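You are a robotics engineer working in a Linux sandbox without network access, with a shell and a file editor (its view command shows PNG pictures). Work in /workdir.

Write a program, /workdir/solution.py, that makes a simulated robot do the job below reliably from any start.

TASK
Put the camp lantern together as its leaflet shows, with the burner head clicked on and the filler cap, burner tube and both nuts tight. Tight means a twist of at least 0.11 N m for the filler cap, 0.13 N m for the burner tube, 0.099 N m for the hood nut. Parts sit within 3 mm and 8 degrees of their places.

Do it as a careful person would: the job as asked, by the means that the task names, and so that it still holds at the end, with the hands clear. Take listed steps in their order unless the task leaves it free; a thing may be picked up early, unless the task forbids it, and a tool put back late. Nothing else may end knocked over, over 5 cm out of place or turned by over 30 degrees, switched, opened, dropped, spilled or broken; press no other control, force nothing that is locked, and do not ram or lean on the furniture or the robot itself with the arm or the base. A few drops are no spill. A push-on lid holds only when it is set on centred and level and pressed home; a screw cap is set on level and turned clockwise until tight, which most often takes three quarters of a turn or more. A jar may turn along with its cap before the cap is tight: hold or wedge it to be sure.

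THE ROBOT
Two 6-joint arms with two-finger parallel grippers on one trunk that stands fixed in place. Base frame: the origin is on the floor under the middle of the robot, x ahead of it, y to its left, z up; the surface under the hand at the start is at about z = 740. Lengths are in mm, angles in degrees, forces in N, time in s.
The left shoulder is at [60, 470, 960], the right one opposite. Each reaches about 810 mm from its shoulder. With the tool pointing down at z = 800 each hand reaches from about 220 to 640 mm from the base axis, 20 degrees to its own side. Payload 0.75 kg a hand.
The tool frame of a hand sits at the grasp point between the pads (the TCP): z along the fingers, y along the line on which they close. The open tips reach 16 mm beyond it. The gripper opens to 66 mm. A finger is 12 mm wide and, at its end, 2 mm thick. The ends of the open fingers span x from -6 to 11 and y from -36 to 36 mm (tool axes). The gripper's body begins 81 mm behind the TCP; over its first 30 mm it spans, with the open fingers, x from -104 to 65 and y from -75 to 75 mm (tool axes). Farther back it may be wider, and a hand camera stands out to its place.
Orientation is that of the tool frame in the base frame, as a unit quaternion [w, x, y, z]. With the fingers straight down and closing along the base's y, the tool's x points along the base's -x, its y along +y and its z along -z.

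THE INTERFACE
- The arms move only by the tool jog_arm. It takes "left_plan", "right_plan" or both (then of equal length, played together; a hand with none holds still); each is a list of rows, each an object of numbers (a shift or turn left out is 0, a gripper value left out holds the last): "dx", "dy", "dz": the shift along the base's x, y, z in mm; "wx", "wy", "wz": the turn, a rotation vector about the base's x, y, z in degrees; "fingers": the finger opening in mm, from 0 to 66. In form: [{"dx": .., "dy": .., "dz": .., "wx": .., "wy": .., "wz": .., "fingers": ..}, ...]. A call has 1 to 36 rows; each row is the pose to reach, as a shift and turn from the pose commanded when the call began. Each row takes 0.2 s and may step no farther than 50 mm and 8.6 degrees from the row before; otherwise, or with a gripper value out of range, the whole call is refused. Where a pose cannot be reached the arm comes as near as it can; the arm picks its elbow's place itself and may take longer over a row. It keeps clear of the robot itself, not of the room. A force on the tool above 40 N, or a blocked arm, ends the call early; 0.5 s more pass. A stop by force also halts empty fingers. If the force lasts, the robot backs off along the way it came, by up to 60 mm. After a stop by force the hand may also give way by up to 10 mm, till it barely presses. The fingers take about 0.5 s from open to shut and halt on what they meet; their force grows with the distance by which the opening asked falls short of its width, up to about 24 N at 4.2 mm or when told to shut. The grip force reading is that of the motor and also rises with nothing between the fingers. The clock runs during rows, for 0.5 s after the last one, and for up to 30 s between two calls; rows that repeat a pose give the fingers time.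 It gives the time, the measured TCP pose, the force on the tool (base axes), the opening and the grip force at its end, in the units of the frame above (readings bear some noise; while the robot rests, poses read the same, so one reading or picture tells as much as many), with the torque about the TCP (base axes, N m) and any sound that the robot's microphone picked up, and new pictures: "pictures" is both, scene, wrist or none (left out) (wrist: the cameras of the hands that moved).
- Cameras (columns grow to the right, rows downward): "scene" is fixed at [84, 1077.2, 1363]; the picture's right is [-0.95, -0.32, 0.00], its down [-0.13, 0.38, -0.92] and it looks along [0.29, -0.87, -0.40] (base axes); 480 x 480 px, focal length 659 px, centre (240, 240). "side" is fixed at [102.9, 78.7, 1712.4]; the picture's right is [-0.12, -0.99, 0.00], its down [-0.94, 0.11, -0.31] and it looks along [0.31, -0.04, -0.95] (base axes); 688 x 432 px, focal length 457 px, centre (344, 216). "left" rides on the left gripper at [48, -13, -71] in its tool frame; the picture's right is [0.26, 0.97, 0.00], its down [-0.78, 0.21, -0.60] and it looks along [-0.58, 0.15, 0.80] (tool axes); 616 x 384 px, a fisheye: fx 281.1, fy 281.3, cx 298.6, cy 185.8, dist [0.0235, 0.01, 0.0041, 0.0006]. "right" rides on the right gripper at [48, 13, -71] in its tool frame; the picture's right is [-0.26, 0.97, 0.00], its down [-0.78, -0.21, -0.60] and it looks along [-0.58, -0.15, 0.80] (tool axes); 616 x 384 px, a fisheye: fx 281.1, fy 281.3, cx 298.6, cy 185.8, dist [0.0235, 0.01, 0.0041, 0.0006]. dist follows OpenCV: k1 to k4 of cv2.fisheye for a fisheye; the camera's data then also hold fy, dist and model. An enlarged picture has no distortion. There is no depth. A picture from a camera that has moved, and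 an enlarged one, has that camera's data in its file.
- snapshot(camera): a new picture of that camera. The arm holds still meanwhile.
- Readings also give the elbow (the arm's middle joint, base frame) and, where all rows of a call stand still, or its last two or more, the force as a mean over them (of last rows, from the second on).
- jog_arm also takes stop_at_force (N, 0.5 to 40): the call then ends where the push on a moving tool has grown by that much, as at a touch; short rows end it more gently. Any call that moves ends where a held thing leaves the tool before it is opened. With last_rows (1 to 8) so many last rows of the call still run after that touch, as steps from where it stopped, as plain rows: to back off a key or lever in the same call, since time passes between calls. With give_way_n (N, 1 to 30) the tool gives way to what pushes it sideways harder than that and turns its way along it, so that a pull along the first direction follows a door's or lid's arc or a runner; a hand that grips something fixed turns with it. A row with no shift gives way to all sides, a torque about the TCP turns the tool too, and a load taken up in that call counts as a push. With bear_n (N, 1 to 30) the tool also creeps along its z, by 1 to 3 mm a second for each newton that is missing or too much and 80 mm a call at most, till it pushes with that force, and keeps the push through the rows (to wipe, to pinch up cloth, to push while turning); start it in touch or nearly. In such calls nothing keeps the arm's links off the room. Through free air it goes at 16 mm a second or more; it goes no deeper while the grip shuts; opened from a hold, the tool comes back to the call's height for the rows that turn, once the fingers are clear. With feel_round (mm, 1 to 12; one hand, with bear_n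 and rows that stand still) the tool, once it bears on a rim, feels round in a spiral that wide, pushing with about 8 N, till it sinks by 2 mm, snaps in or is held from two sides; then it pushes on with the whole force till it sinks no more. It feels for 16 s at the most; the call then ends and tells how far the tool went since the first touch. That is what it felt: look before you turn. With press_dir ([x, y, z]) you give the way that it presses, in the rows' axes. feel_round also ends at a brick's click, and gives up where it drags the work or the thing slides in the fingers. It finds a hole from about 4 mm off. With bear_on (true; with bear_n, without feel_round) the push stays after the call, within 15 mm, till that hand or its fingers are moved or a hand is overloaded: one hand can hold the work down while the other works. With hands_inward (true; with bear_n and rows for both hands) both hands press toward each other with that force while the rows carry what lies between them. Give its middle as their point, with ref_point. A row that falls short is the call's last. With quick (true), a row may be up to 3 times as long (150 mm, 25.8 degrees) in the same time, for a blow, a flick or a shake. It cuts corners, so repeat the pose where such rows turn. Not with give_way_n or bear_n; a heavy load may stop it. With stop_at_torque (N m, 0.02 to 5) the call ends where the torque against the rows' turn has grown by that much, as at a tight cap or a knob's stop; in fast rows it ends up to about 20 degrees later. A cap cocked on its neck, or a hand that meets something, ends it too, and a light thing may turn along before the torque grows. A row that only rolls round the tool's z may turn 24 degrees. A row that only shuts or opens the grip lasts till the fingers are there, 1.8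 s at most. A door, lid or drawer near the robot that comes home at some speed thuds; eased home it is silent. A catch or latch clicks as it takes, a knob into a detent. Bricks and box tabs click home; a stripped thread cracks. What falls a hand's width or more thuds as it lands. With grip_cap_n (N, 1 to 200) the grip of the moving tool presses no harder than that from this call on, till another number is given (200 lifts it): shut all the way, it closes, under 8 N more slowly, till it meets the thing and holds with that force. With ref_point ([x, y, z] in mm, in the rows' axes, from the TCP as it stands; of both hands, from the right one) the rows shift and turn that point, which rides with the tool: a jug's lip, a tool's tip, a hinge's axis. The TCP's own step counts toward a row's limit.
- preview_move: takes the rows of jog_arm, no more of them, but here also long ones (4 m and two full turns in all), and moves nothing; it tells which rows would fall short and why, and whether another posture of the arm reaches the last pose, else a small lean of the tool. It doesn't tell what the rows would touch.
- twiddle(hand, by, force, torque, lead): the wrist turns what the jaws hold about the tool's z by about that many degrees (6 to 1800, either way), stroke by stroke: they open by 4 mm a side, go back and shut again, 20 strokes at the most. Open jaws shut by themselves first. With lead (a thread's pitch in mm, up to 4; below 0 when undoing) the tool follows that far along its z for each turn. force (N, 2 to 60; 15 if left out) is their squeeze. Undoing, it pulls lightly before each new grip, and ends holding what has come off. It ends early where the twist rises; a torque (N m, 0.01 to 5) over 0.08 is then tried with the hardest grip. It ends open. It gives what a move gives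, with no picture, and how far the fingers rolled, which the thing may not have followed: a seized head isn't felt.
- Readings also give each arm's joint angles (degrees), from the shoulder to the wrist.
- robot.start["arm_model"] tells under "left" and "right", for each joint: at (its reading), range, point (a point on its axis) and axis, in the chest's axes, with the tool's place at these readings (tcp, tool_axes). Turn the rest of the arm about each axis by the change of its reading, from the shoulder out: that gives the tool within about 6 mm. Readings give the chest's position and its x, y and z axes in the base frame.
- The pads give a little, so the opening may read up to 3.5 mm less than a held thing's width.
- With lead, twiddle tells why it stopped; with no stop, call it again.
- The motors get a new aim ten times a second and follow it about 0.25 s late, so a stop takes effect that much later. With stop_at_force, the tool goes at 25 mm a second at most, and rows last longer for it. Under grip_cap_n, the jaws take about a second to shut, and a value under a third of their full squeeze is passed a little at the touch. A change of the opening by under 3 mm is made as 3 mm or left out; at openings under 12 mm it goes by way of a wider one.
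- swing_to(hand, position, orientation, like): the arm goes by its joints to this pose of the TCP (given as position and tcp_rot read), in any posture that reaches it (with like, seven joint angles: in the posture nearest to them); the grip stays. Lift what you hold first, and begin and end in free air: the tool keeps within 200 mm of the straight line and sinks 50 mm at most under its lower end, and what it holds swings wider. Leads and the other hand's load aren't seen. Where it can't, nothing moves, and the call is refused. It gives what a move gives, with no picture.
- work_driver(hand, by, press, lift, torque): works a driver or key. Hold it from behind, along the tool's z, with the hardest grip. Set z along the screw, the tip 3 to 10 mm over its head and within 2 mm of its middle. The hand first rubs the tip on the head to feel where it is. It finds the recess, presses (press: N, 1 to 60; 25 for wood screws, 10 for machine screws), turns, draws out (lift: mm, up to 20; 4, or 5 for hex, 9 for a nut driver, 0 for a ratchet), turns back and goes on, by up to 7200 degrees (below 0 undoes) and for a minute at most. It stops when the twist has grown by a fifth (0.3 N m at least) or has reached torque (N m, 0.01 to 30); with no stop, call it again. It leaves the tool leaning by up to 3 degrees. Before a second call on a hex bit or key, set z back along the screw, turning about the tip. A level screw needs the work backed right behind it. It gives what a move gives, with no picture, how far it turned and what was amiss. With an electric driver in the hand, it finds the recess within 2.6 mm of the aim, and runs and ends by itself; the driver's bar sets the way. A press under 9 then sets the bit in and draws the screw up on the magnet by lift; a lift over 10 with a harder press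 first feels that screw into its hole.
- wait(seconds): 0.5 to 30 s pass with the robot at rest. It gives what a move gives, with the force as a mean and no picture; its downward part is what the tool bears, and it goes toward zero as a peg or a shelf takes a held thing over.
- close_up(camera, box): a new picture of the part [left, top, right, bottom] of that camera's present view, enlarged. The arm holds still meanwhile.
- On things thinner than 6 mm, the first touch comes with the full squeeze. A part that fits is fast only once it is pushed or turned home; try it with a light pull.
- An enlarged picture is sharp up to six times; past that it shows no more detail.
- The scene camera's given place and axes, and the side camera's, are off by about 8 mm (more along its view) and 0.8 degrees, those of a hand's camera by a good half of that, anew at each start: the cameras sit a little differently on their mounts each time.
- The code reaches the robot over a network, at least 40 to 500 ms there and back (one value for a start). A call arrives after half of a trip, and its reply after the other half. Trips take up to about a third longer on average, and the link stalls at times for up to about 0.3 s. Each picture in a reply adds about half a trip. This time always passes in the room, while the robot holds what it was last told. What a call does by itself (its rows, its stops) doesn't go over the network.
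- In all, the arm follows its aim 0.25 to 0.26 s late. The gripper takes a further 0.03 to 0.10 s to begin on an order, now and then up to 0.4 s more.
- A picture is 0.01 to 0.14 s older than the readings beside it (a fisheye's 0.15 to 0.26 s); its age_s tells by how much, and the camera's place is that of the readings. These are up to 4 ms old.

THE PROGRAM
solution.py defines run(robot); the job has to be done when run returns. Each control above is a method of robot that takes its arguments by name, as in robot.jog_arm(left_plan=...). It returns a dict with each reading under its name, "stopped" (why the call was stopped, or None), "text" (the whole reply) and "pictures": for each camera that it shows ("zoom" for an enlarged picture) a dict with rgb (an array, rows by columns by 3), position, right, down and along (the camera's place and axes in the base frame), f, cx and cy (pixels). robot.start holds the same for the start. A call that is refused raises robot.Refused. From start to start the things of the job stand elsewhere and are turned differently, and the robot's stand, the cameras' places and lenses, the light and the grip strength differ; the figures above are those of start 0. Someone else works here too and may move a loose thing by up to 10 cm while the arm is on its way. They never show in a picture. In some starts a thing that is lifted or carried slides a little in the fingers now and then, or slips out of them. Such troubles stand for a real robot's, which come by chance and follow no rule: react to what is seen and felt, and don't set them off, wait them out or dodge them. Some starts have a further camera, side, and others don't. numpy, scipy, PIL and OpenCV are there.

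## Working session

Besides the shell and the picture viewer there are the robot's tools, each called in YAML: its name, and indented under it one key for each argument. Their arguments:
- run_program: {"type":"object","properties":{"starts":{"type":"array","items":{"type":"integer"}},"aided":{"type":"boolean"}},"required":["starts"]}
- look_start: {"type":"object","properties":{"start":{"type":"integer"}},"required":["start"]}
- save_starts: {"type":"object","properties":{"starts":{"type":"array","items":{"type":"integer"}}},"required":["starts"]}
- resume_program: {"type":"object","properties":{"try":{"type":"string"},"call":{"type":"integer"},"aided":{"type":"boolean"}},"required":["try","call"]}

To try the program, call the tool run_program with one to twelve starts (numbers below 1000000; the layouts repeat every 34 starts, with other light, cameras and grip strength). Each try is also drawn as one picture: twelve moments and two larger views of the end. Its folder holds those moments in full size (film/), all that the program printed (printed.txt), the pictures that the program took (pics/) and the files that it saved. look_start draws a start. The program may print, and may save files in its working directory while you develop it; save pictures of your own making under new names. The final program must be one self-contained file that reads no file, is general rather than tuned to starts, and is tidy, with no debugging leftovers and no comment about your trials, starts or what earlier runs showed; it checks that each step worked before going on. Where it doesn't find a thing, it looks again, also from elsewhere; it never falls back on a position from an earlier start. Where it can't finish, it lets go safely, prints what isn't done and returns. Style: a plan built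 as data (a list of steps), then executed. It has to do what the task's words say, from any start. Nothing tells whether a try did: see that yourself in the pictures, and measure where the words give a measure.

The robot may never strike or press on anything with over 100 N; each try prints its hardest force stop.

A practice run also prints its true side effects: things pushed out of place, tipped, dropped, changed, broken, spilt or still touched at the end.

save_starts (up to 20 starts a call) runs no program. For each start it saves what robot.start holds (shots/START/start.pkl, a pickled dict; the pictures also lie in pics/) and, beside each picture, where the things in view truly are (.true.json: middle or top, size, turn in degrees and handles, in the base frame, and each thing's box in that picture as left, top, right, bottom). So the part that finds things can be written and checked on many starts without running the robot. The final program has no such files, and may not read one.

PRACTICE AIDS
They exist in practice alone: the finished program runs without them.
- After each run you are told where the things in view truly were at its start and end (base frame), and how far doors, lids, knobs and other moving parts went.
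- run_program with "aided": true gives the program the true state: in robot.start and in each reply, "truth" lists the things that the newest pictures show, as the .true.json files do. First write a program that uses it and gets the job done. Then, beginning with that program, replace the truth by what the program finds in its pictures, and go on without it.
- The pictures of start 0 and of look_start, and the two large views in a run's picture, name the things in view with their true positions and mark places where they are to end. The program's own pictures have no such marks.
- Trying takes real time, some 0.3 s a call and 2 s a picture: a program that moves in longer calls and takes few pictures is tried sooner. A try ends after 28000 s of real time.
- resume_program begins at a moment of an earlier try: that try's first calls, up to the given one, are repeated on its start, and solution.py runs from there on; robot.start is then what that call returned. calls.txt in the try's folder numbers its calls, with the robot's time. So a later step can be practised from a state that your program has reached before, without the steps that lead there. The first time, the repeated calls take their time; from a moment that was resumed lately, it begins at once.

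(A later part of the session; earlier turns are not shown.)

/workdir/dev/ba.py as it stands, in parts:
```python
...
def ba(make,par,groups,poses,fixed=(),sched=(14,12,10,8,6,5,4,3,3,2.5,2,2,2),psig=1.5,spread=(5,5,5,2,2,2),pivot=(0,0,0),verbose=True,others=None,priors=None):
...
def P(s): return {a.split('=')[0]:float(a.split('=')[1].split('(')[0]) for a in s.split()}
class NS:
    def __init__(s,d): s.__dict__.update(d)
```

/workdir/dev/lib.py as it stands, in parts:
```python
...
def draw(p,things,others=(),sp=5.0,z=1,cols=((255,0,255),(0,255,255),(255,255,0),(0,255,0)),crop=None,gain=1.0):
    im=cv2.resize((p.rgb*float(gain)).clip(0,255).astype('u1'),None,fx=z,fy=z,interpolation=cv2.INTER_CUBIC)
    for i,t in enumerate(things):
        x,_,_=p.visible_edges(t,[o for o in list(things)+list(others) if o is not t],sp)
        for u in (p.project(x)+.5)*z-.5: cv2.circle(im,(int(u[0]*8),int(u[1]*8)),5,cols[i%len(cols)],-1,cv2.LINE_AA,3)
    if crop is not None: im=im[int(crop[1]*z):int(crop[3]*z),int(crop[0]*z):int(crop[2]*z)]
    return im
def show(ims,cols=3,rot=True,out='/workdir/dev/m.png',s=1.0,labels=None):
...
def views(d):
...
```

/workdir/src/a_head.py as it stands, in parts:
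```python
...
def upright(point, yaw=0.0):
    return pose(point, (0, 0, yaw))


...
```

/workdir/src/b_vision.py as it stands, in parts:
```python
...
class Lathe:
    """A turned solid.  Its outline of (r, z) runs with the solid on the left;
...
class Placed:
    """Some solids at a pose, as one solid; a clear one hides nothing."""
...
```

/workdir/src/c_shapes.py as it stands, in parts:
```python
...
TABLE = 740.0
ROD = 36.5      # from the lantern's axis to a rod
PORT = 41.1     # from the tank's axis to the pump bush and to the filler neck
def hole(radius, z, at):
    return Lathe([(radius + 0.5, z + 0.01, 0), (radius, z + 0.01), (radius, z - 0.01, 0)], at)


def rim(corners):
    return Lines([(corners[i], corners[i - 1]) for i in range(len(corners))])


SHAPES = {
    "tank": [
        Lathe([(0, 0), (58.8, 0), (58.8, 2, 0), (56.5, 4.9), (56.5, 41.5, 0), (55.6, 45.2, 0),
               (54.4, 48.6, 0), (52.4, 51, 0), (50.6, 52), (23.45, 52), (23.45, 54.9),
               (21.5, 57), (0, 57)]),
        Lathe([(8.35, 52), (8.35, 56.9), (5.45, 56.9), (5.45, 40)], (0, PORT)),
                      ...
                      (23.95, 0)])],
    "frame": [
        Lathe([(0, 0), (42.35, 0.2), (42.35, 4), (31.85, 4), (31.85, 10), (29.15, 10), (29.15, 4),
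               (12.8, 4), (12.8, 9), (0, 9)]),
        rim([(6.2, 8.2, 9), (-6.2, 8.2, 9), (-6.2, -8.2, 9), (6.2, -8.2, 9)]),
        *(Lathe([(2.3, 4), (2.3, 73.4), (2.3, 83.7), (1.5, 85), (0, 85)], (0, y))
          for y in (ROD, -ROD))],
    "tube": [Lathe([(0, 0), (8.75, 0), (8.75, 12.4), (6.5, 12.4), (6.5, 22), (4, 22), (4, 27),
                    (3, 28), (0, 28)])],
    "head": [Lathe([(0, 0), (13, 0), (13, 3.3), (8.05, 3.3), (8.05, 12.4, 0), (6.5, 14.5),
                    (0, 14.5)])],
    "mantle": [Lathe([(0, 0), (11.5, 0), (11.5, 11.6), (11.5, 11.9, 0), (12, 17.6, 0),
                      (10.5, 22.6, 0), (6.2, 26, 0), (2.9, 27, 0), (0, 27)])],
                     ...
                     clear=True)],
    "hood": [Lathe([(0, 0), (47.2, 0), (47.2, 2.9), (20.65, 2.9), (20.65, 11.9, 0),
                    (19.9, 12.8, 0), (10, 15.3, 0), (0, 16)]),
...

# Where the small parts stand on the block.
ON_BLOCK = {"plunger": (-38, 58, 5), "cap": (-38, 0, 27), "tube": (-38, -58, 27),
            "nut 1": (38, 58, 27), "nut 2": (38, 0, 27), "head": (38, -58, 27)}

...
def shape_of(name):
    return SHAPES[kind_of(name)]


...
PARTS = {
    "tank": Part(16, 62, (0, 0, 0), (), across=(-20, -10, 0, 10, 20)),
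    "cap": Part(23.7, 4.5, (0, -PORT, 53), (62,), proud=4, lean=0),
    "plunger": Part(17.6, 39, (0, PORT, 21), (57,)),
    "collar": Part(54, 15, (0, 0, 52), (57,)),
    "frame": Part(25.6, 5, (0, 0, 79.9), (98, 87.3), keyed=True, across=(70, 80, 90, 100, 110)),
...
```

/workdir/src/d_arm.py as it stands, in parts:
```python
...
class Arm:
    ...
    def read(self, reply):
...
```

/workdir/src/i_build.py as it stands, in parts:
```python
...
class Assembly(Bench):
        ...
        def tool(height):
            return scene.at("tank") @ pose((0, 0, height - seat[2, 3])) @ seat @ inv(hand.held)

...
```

View /workdir/dev/m.png

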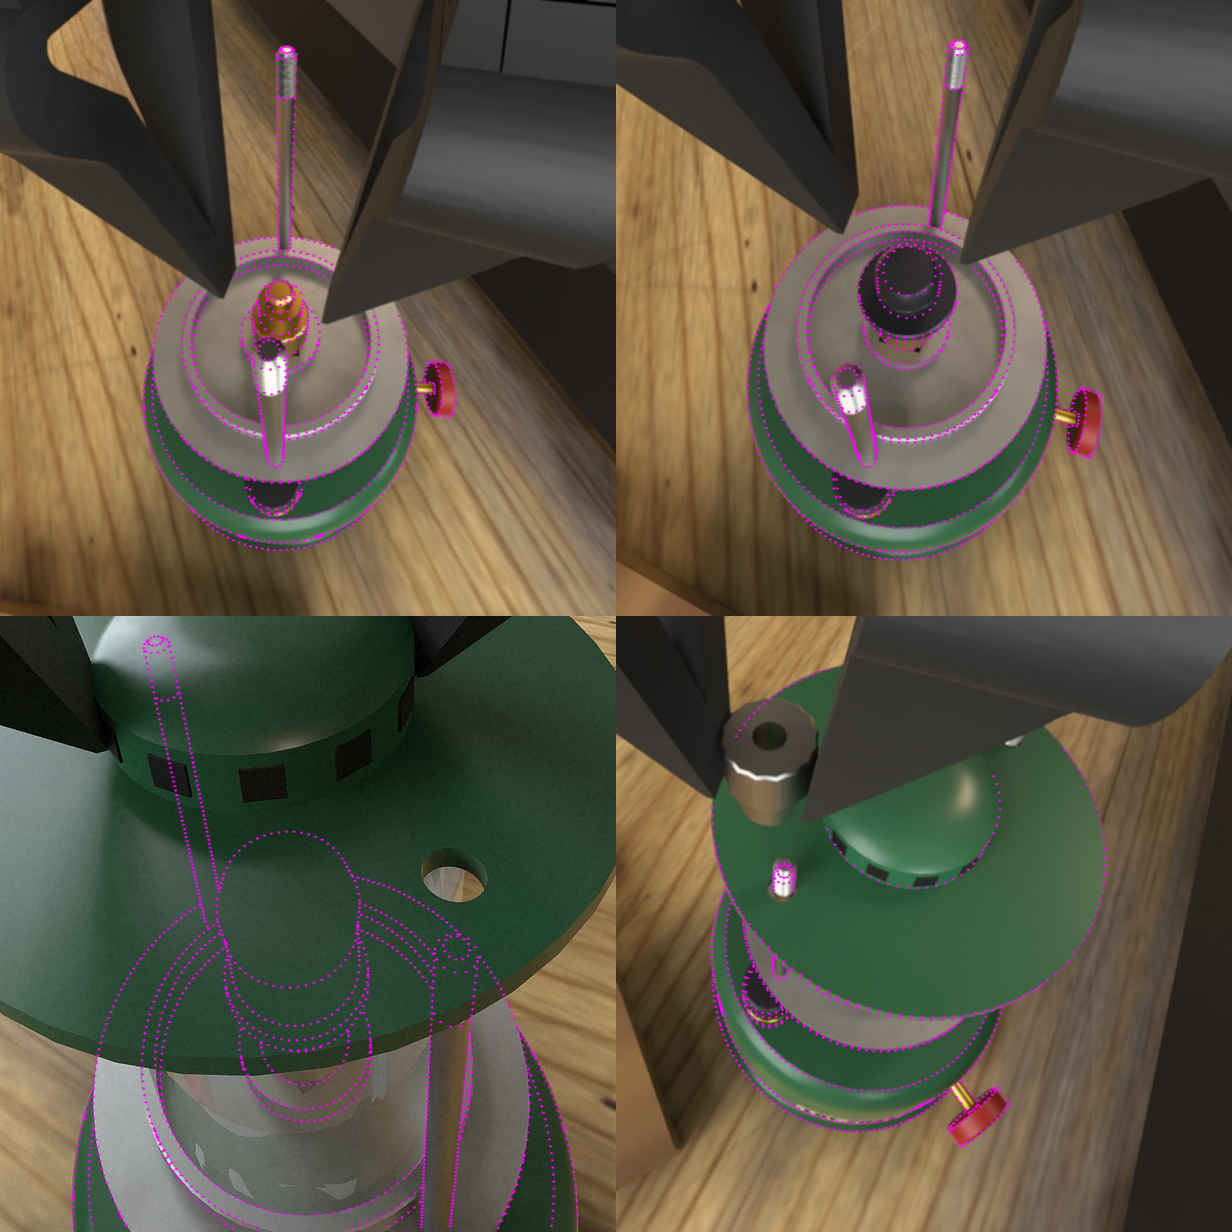

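```bash
cd /workdir/dev; cat > s6.py <<'E'
from ba import *
A=views(34)
V=[v for v in A if v.tag=='tank' and v.call in(440,520,683,901,929,934,961,983,988,1006,1028,1061,1080,1102,1126,1131,1162)]
W=[v for v in A if any(k in v.tag for k in('head','mantle','hood','nut','tube','frame'))]
def shapes(p):
    sh=dict(SHAPES)
    sh['frame']=[Lathe([(0,0),(43,0),(43,3),(p.ro,3),(p.ro,p.rh),(p.ri,p.rh),(p.ri,3),(p.hr,3),(p.hr,8),(0,8)]),
        rim([(p.a,p.b,8),(-p.a,p.b,8),(-p.a,-p.b,8),(p.a,-p.b,8)]),
        *(Lathe([(p.rr,3),(p.rr,p.th),(p.rr,p.rt-1),(p.rr-.9,p.rt),(0,p.rt)],(0,y)) for y in(p.rod,-p.rod))]
    sh['hood']=[Lathe([(0,0),(p.Hr,0),(p.Hr,3),(p.Hd,3),(p.Hd,p.Hz,0),(p.Hd-.8,p.Hz+.9,0),(10,p.Hy,0),(0,16)]),*(hole(p.Hh,3,(0,y)) for y in(p.rod,-p.rod))]
    sh['head']=[Lathe([(0,0),(p.h1,0),(p.h1,p.h2),(p.h3,p.h2),(p.h3,p.h4,0),(p.h5,p.h6),(0,p.h6)])]
    sh['tube']=[Lathe([(0,0),(p.t1,0),(p.t1,p.t2),(p.t3,p.t2),(p.t3,p.t4),(p.t5,p.t4),(p.t5,27),(p.t5-1,28),(0,28)])]
    sh['nut']=[Lathe([(0,0),(p.n1,0),(p.n1,p.n2),(p.n3,p.n2),(p.n3,20.5),(p.n3-.45,21),(p.n4,21),(p.n4,10,0)])]
    sh['mantle']=[Lathe([(0,0),(p.m1,0),(p.m1,p.m2),(p.m1,p.m2+.3,0),(p.m3,17.6,0),(p.m4,22.6,0),(6.2,26,0),(2.9,27,0),(0,27)])]
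    return sh
def make(p):
    p=NS(p); sh=shapes(p)
    z=dict(cap=53,plunger=21,collar=52,frame=p.zf,tube=p.zf+8,head=p.zh,mantle=p.zm,hood=p.zf+71)
    def S(v):
        if v.tag!='tank': return sh[[k for k in sh if k in v.tag][0]]
        out=list(sh['tank'])
        for n,at in v.built.items():
            if n in('globe','nut 1') or (n=='tube' and v.call<900): continue
            out.append(Placed(sh[n],upright((*PARTS[n].seat[:2],z[n]),p.yaw*(v.call>900) if n=='frame' else 0)))
        return out
    return S
par=P('ro=32.25 ri=29.64 rh=9 hr=13 a=6.3 b=8.3 rr=2.3 th=73.1 rt=85 rod=37.05 Hr=47.9 Hd=21 Hz=11.9 Hy=15.3 Hh=3.15 zf=79.9 zh=109.8 zm=113.6 yaw=0.3 h1=13 h2=3.3 h3=8.05 h4=12.4 h5=6.5 h6=14.3 t1=8.75 t2=12.4 t3=6.5 t4=22 t5=4 n1=5.55 n2=10.3 n3=8 n4=2.8 m1=11.5 m2=11.6 m3=12 m4=10.5')
U=V+W
oth=[[Placed(shape_of(h[2]),v.tool@h[3]) for h in v.hands if h[2] and v.tag=='tank'] for v in U]
par,ps=ba(make,par,[[v] for v in U],[v.found for v in U],sched=(6,5,4,3,3,2.5,2,2),pivot=(0,0,20),others=oth,psig=.7)
k=[i for i,v in enumerate(U) if v.tag in('held head','seat head','held nut 1','seat mantle','held hood','held tube')]
k=list({U[i].tag:i for i in k}.values())
show([draw(U[i],[Placed(make(par)(U[i]),ps[i])],z=1) for i in k],3,s=.85)
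E
time python3 s6.py
```

```text
share 0.74 ro=32.35 ri=29.62 rh=8.94 hr=12.99 a=6.35 b=8.35 rr=2.30 th=73.16(0.09) rt=85.14 rod=37.02 Hr=48.05 Hd=20.98 Hz=12.42(0.09) Hy=15.30(0.70) Hh=3.25 zf=79.94(0.11) zh=110.30(0.18) zm=113.83(0.21) yaw=0.36 h1=12.86 h2=2.21(0.12) h3=7.95 h4=11.75(0.18) h5=6.43 h6=13.99(0.19) t1=8.83 t2=12.53(0.10) t3=6.44 t4=21.93 t5=3.96 n1=5.45(0.15) n2=10.34(0.24) n3=7.91(0.10) n4=2.74 m1=11.53 m2=11.70(0.15) m3=12.01 m4=10.50
real	0m56.750s
user	0m58.956s
sys	0m1.160s
```

View /workdir/dev/m.png

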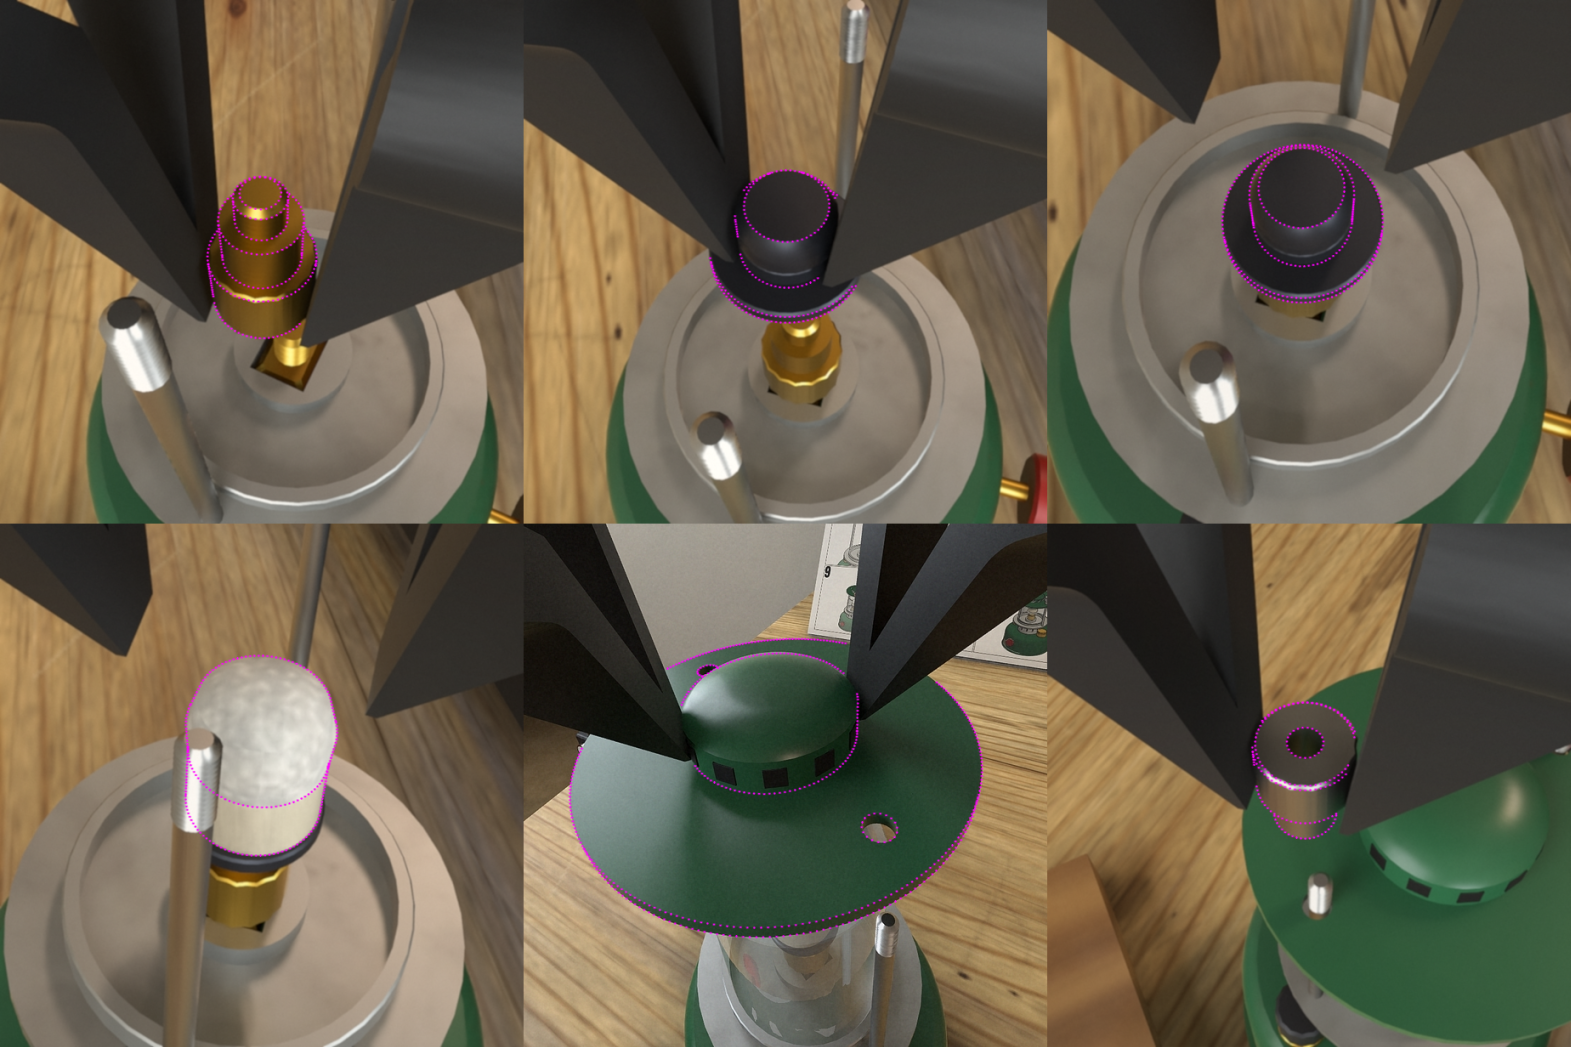

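```bash
cd /workdir; python3 - <<'E'
p='/workdir/src/c_shapes.py'; s=open(p).read()
a=s.index('    "frame": [\n'); b=s.index('    "mantle": [')
s=s[:a]+'''    "frame": [
        Lathe([(0, 0), (43, 0), (43, 3), (32.35, 3), (32.35, 9), (29.6, 9), (29.6, 3), (13, 3),
               (13, 8), (0, 8)]),
        rim([(6.35, 8.35, 8), (-6.35, 8.35, 8), (-6.35, -8.35, 8), (6.35, -8.35, 8)]),
        *(Lathe([(2.3, 3), (2.3, 73.15), (2.3, 84.1), (1.4, 85.1), (0, 85.1)], (0, y))
          for y in (ROD, -ROD))],
    "tube": [Lathe([(0, 0), (8.85, 0), (8.85, 12.5), (6.45, 12.5), (6.45, 22), (4, 22), (4, 27),
                    (3, 28), (0, 28)])],
    "head": [Lathe([(0, 0), (12.9, 0), (12.9, 2.8), (12, 3.9, 0), (8, 3.9), (8, 12, 0),
                    (6.45, 14.2), (0, 14.2)])],
'''+s[b:]
a=s.index('    "hood": [Lathe'); b=s.index('}\n\n# Where the small')
s=s[:a]+'''    "hood": [Lathe([(0, 0), (48, 0), (48, 3), (21, 3), (21, 12.4, 0), (20.2, 13.3, 0),
                    (10, 15.3, 0), (0, 16)]),
             *(hole(3.25, 3, (0, y)) for y in (ROD, -ROD))],
    "nut": [Lathe([(0, 0), (5.5, 0), (5.5, 10.3), (7.95, 10.3), (7.95, 20.5), (7.5, 21), (2.75, 21),
                   (2.75, 10, 0)])],
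'''+s[b:]
s=s.replace('ROD = 36.5 ','ROD = 37.0 ')
open(p,'w').write(s)
E
cat dev/p1.py | head -70
```

```text
from s1 import *
class R: pass
def mk(s):
    r=R();r.start=start(s);H=[Hand(r,h) for h in('left','right')]
    sc=Scene()
    for n,a in true_poses(truth(s)):
        if n=='tank' or n in('block','collar','frame','mantle','globe','hood'): sc.loose[n]=a
    if len(sc.loose)<7: print('missing',set(LOOKS)-set(sc.loose),end=' ')
    for n,at in ON_BLOCK.items(): sc.loose[n]=sc.loose['block']@pose(at)
    sc.back=sc.points()[:,0].max()+15
    return sc,H
if __name__=='__main__':
  for s in [int(a) for a in sys.argv[1:]] or range(34):
    t=time.time();sc,H=mk(s)
    way,TURN,block=tank_way(sc,*H)
    out=f"{s} {way[-1].astype(int)} {TURN:.0f} len {norm(np.diff(way,axis=0)).sum():.0f} {block} "
    for n in block:
        h=H[int(sc.at(n)[1,3]<0)];p=next(free_spots(sc,h,n,way));sc.loose[n]=upright(p,yaw_of(sc.loose[n]));out+=f'->{p[:2].astype(int)}'
    w=[max(ways_to_take(sc,h,'tank'),default=None) for h in H];out+=' tank '+' '.join('-' if x is None else f'{x[1]}/{x[2]}' for x in w)
    sc.loose['tank']=upright((*way[-1],740),TURN)
    for n in list(PARTS)[1:]:
        if n in sc.loose:
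            b=best_grip(sc,H,n)
            if b is None: out+=f' {n}:NONE'
            else:
                ln=180-tilt_of(b[1]);v=max(v for v,_ in ways_to_seat(sc,b[0],n,b[1]))
                if ln>1 or v<24: out+=f" {n}:{b[0].side[0]}{ln:.0f}"+(f'({v:.0f})' if v<24 else '')
            del sc.loose[n]
        sc.built[n]=pose(PARTS[n].seat)
    print(out,'%.0fs'%(time.time()-t),flush=True)
```

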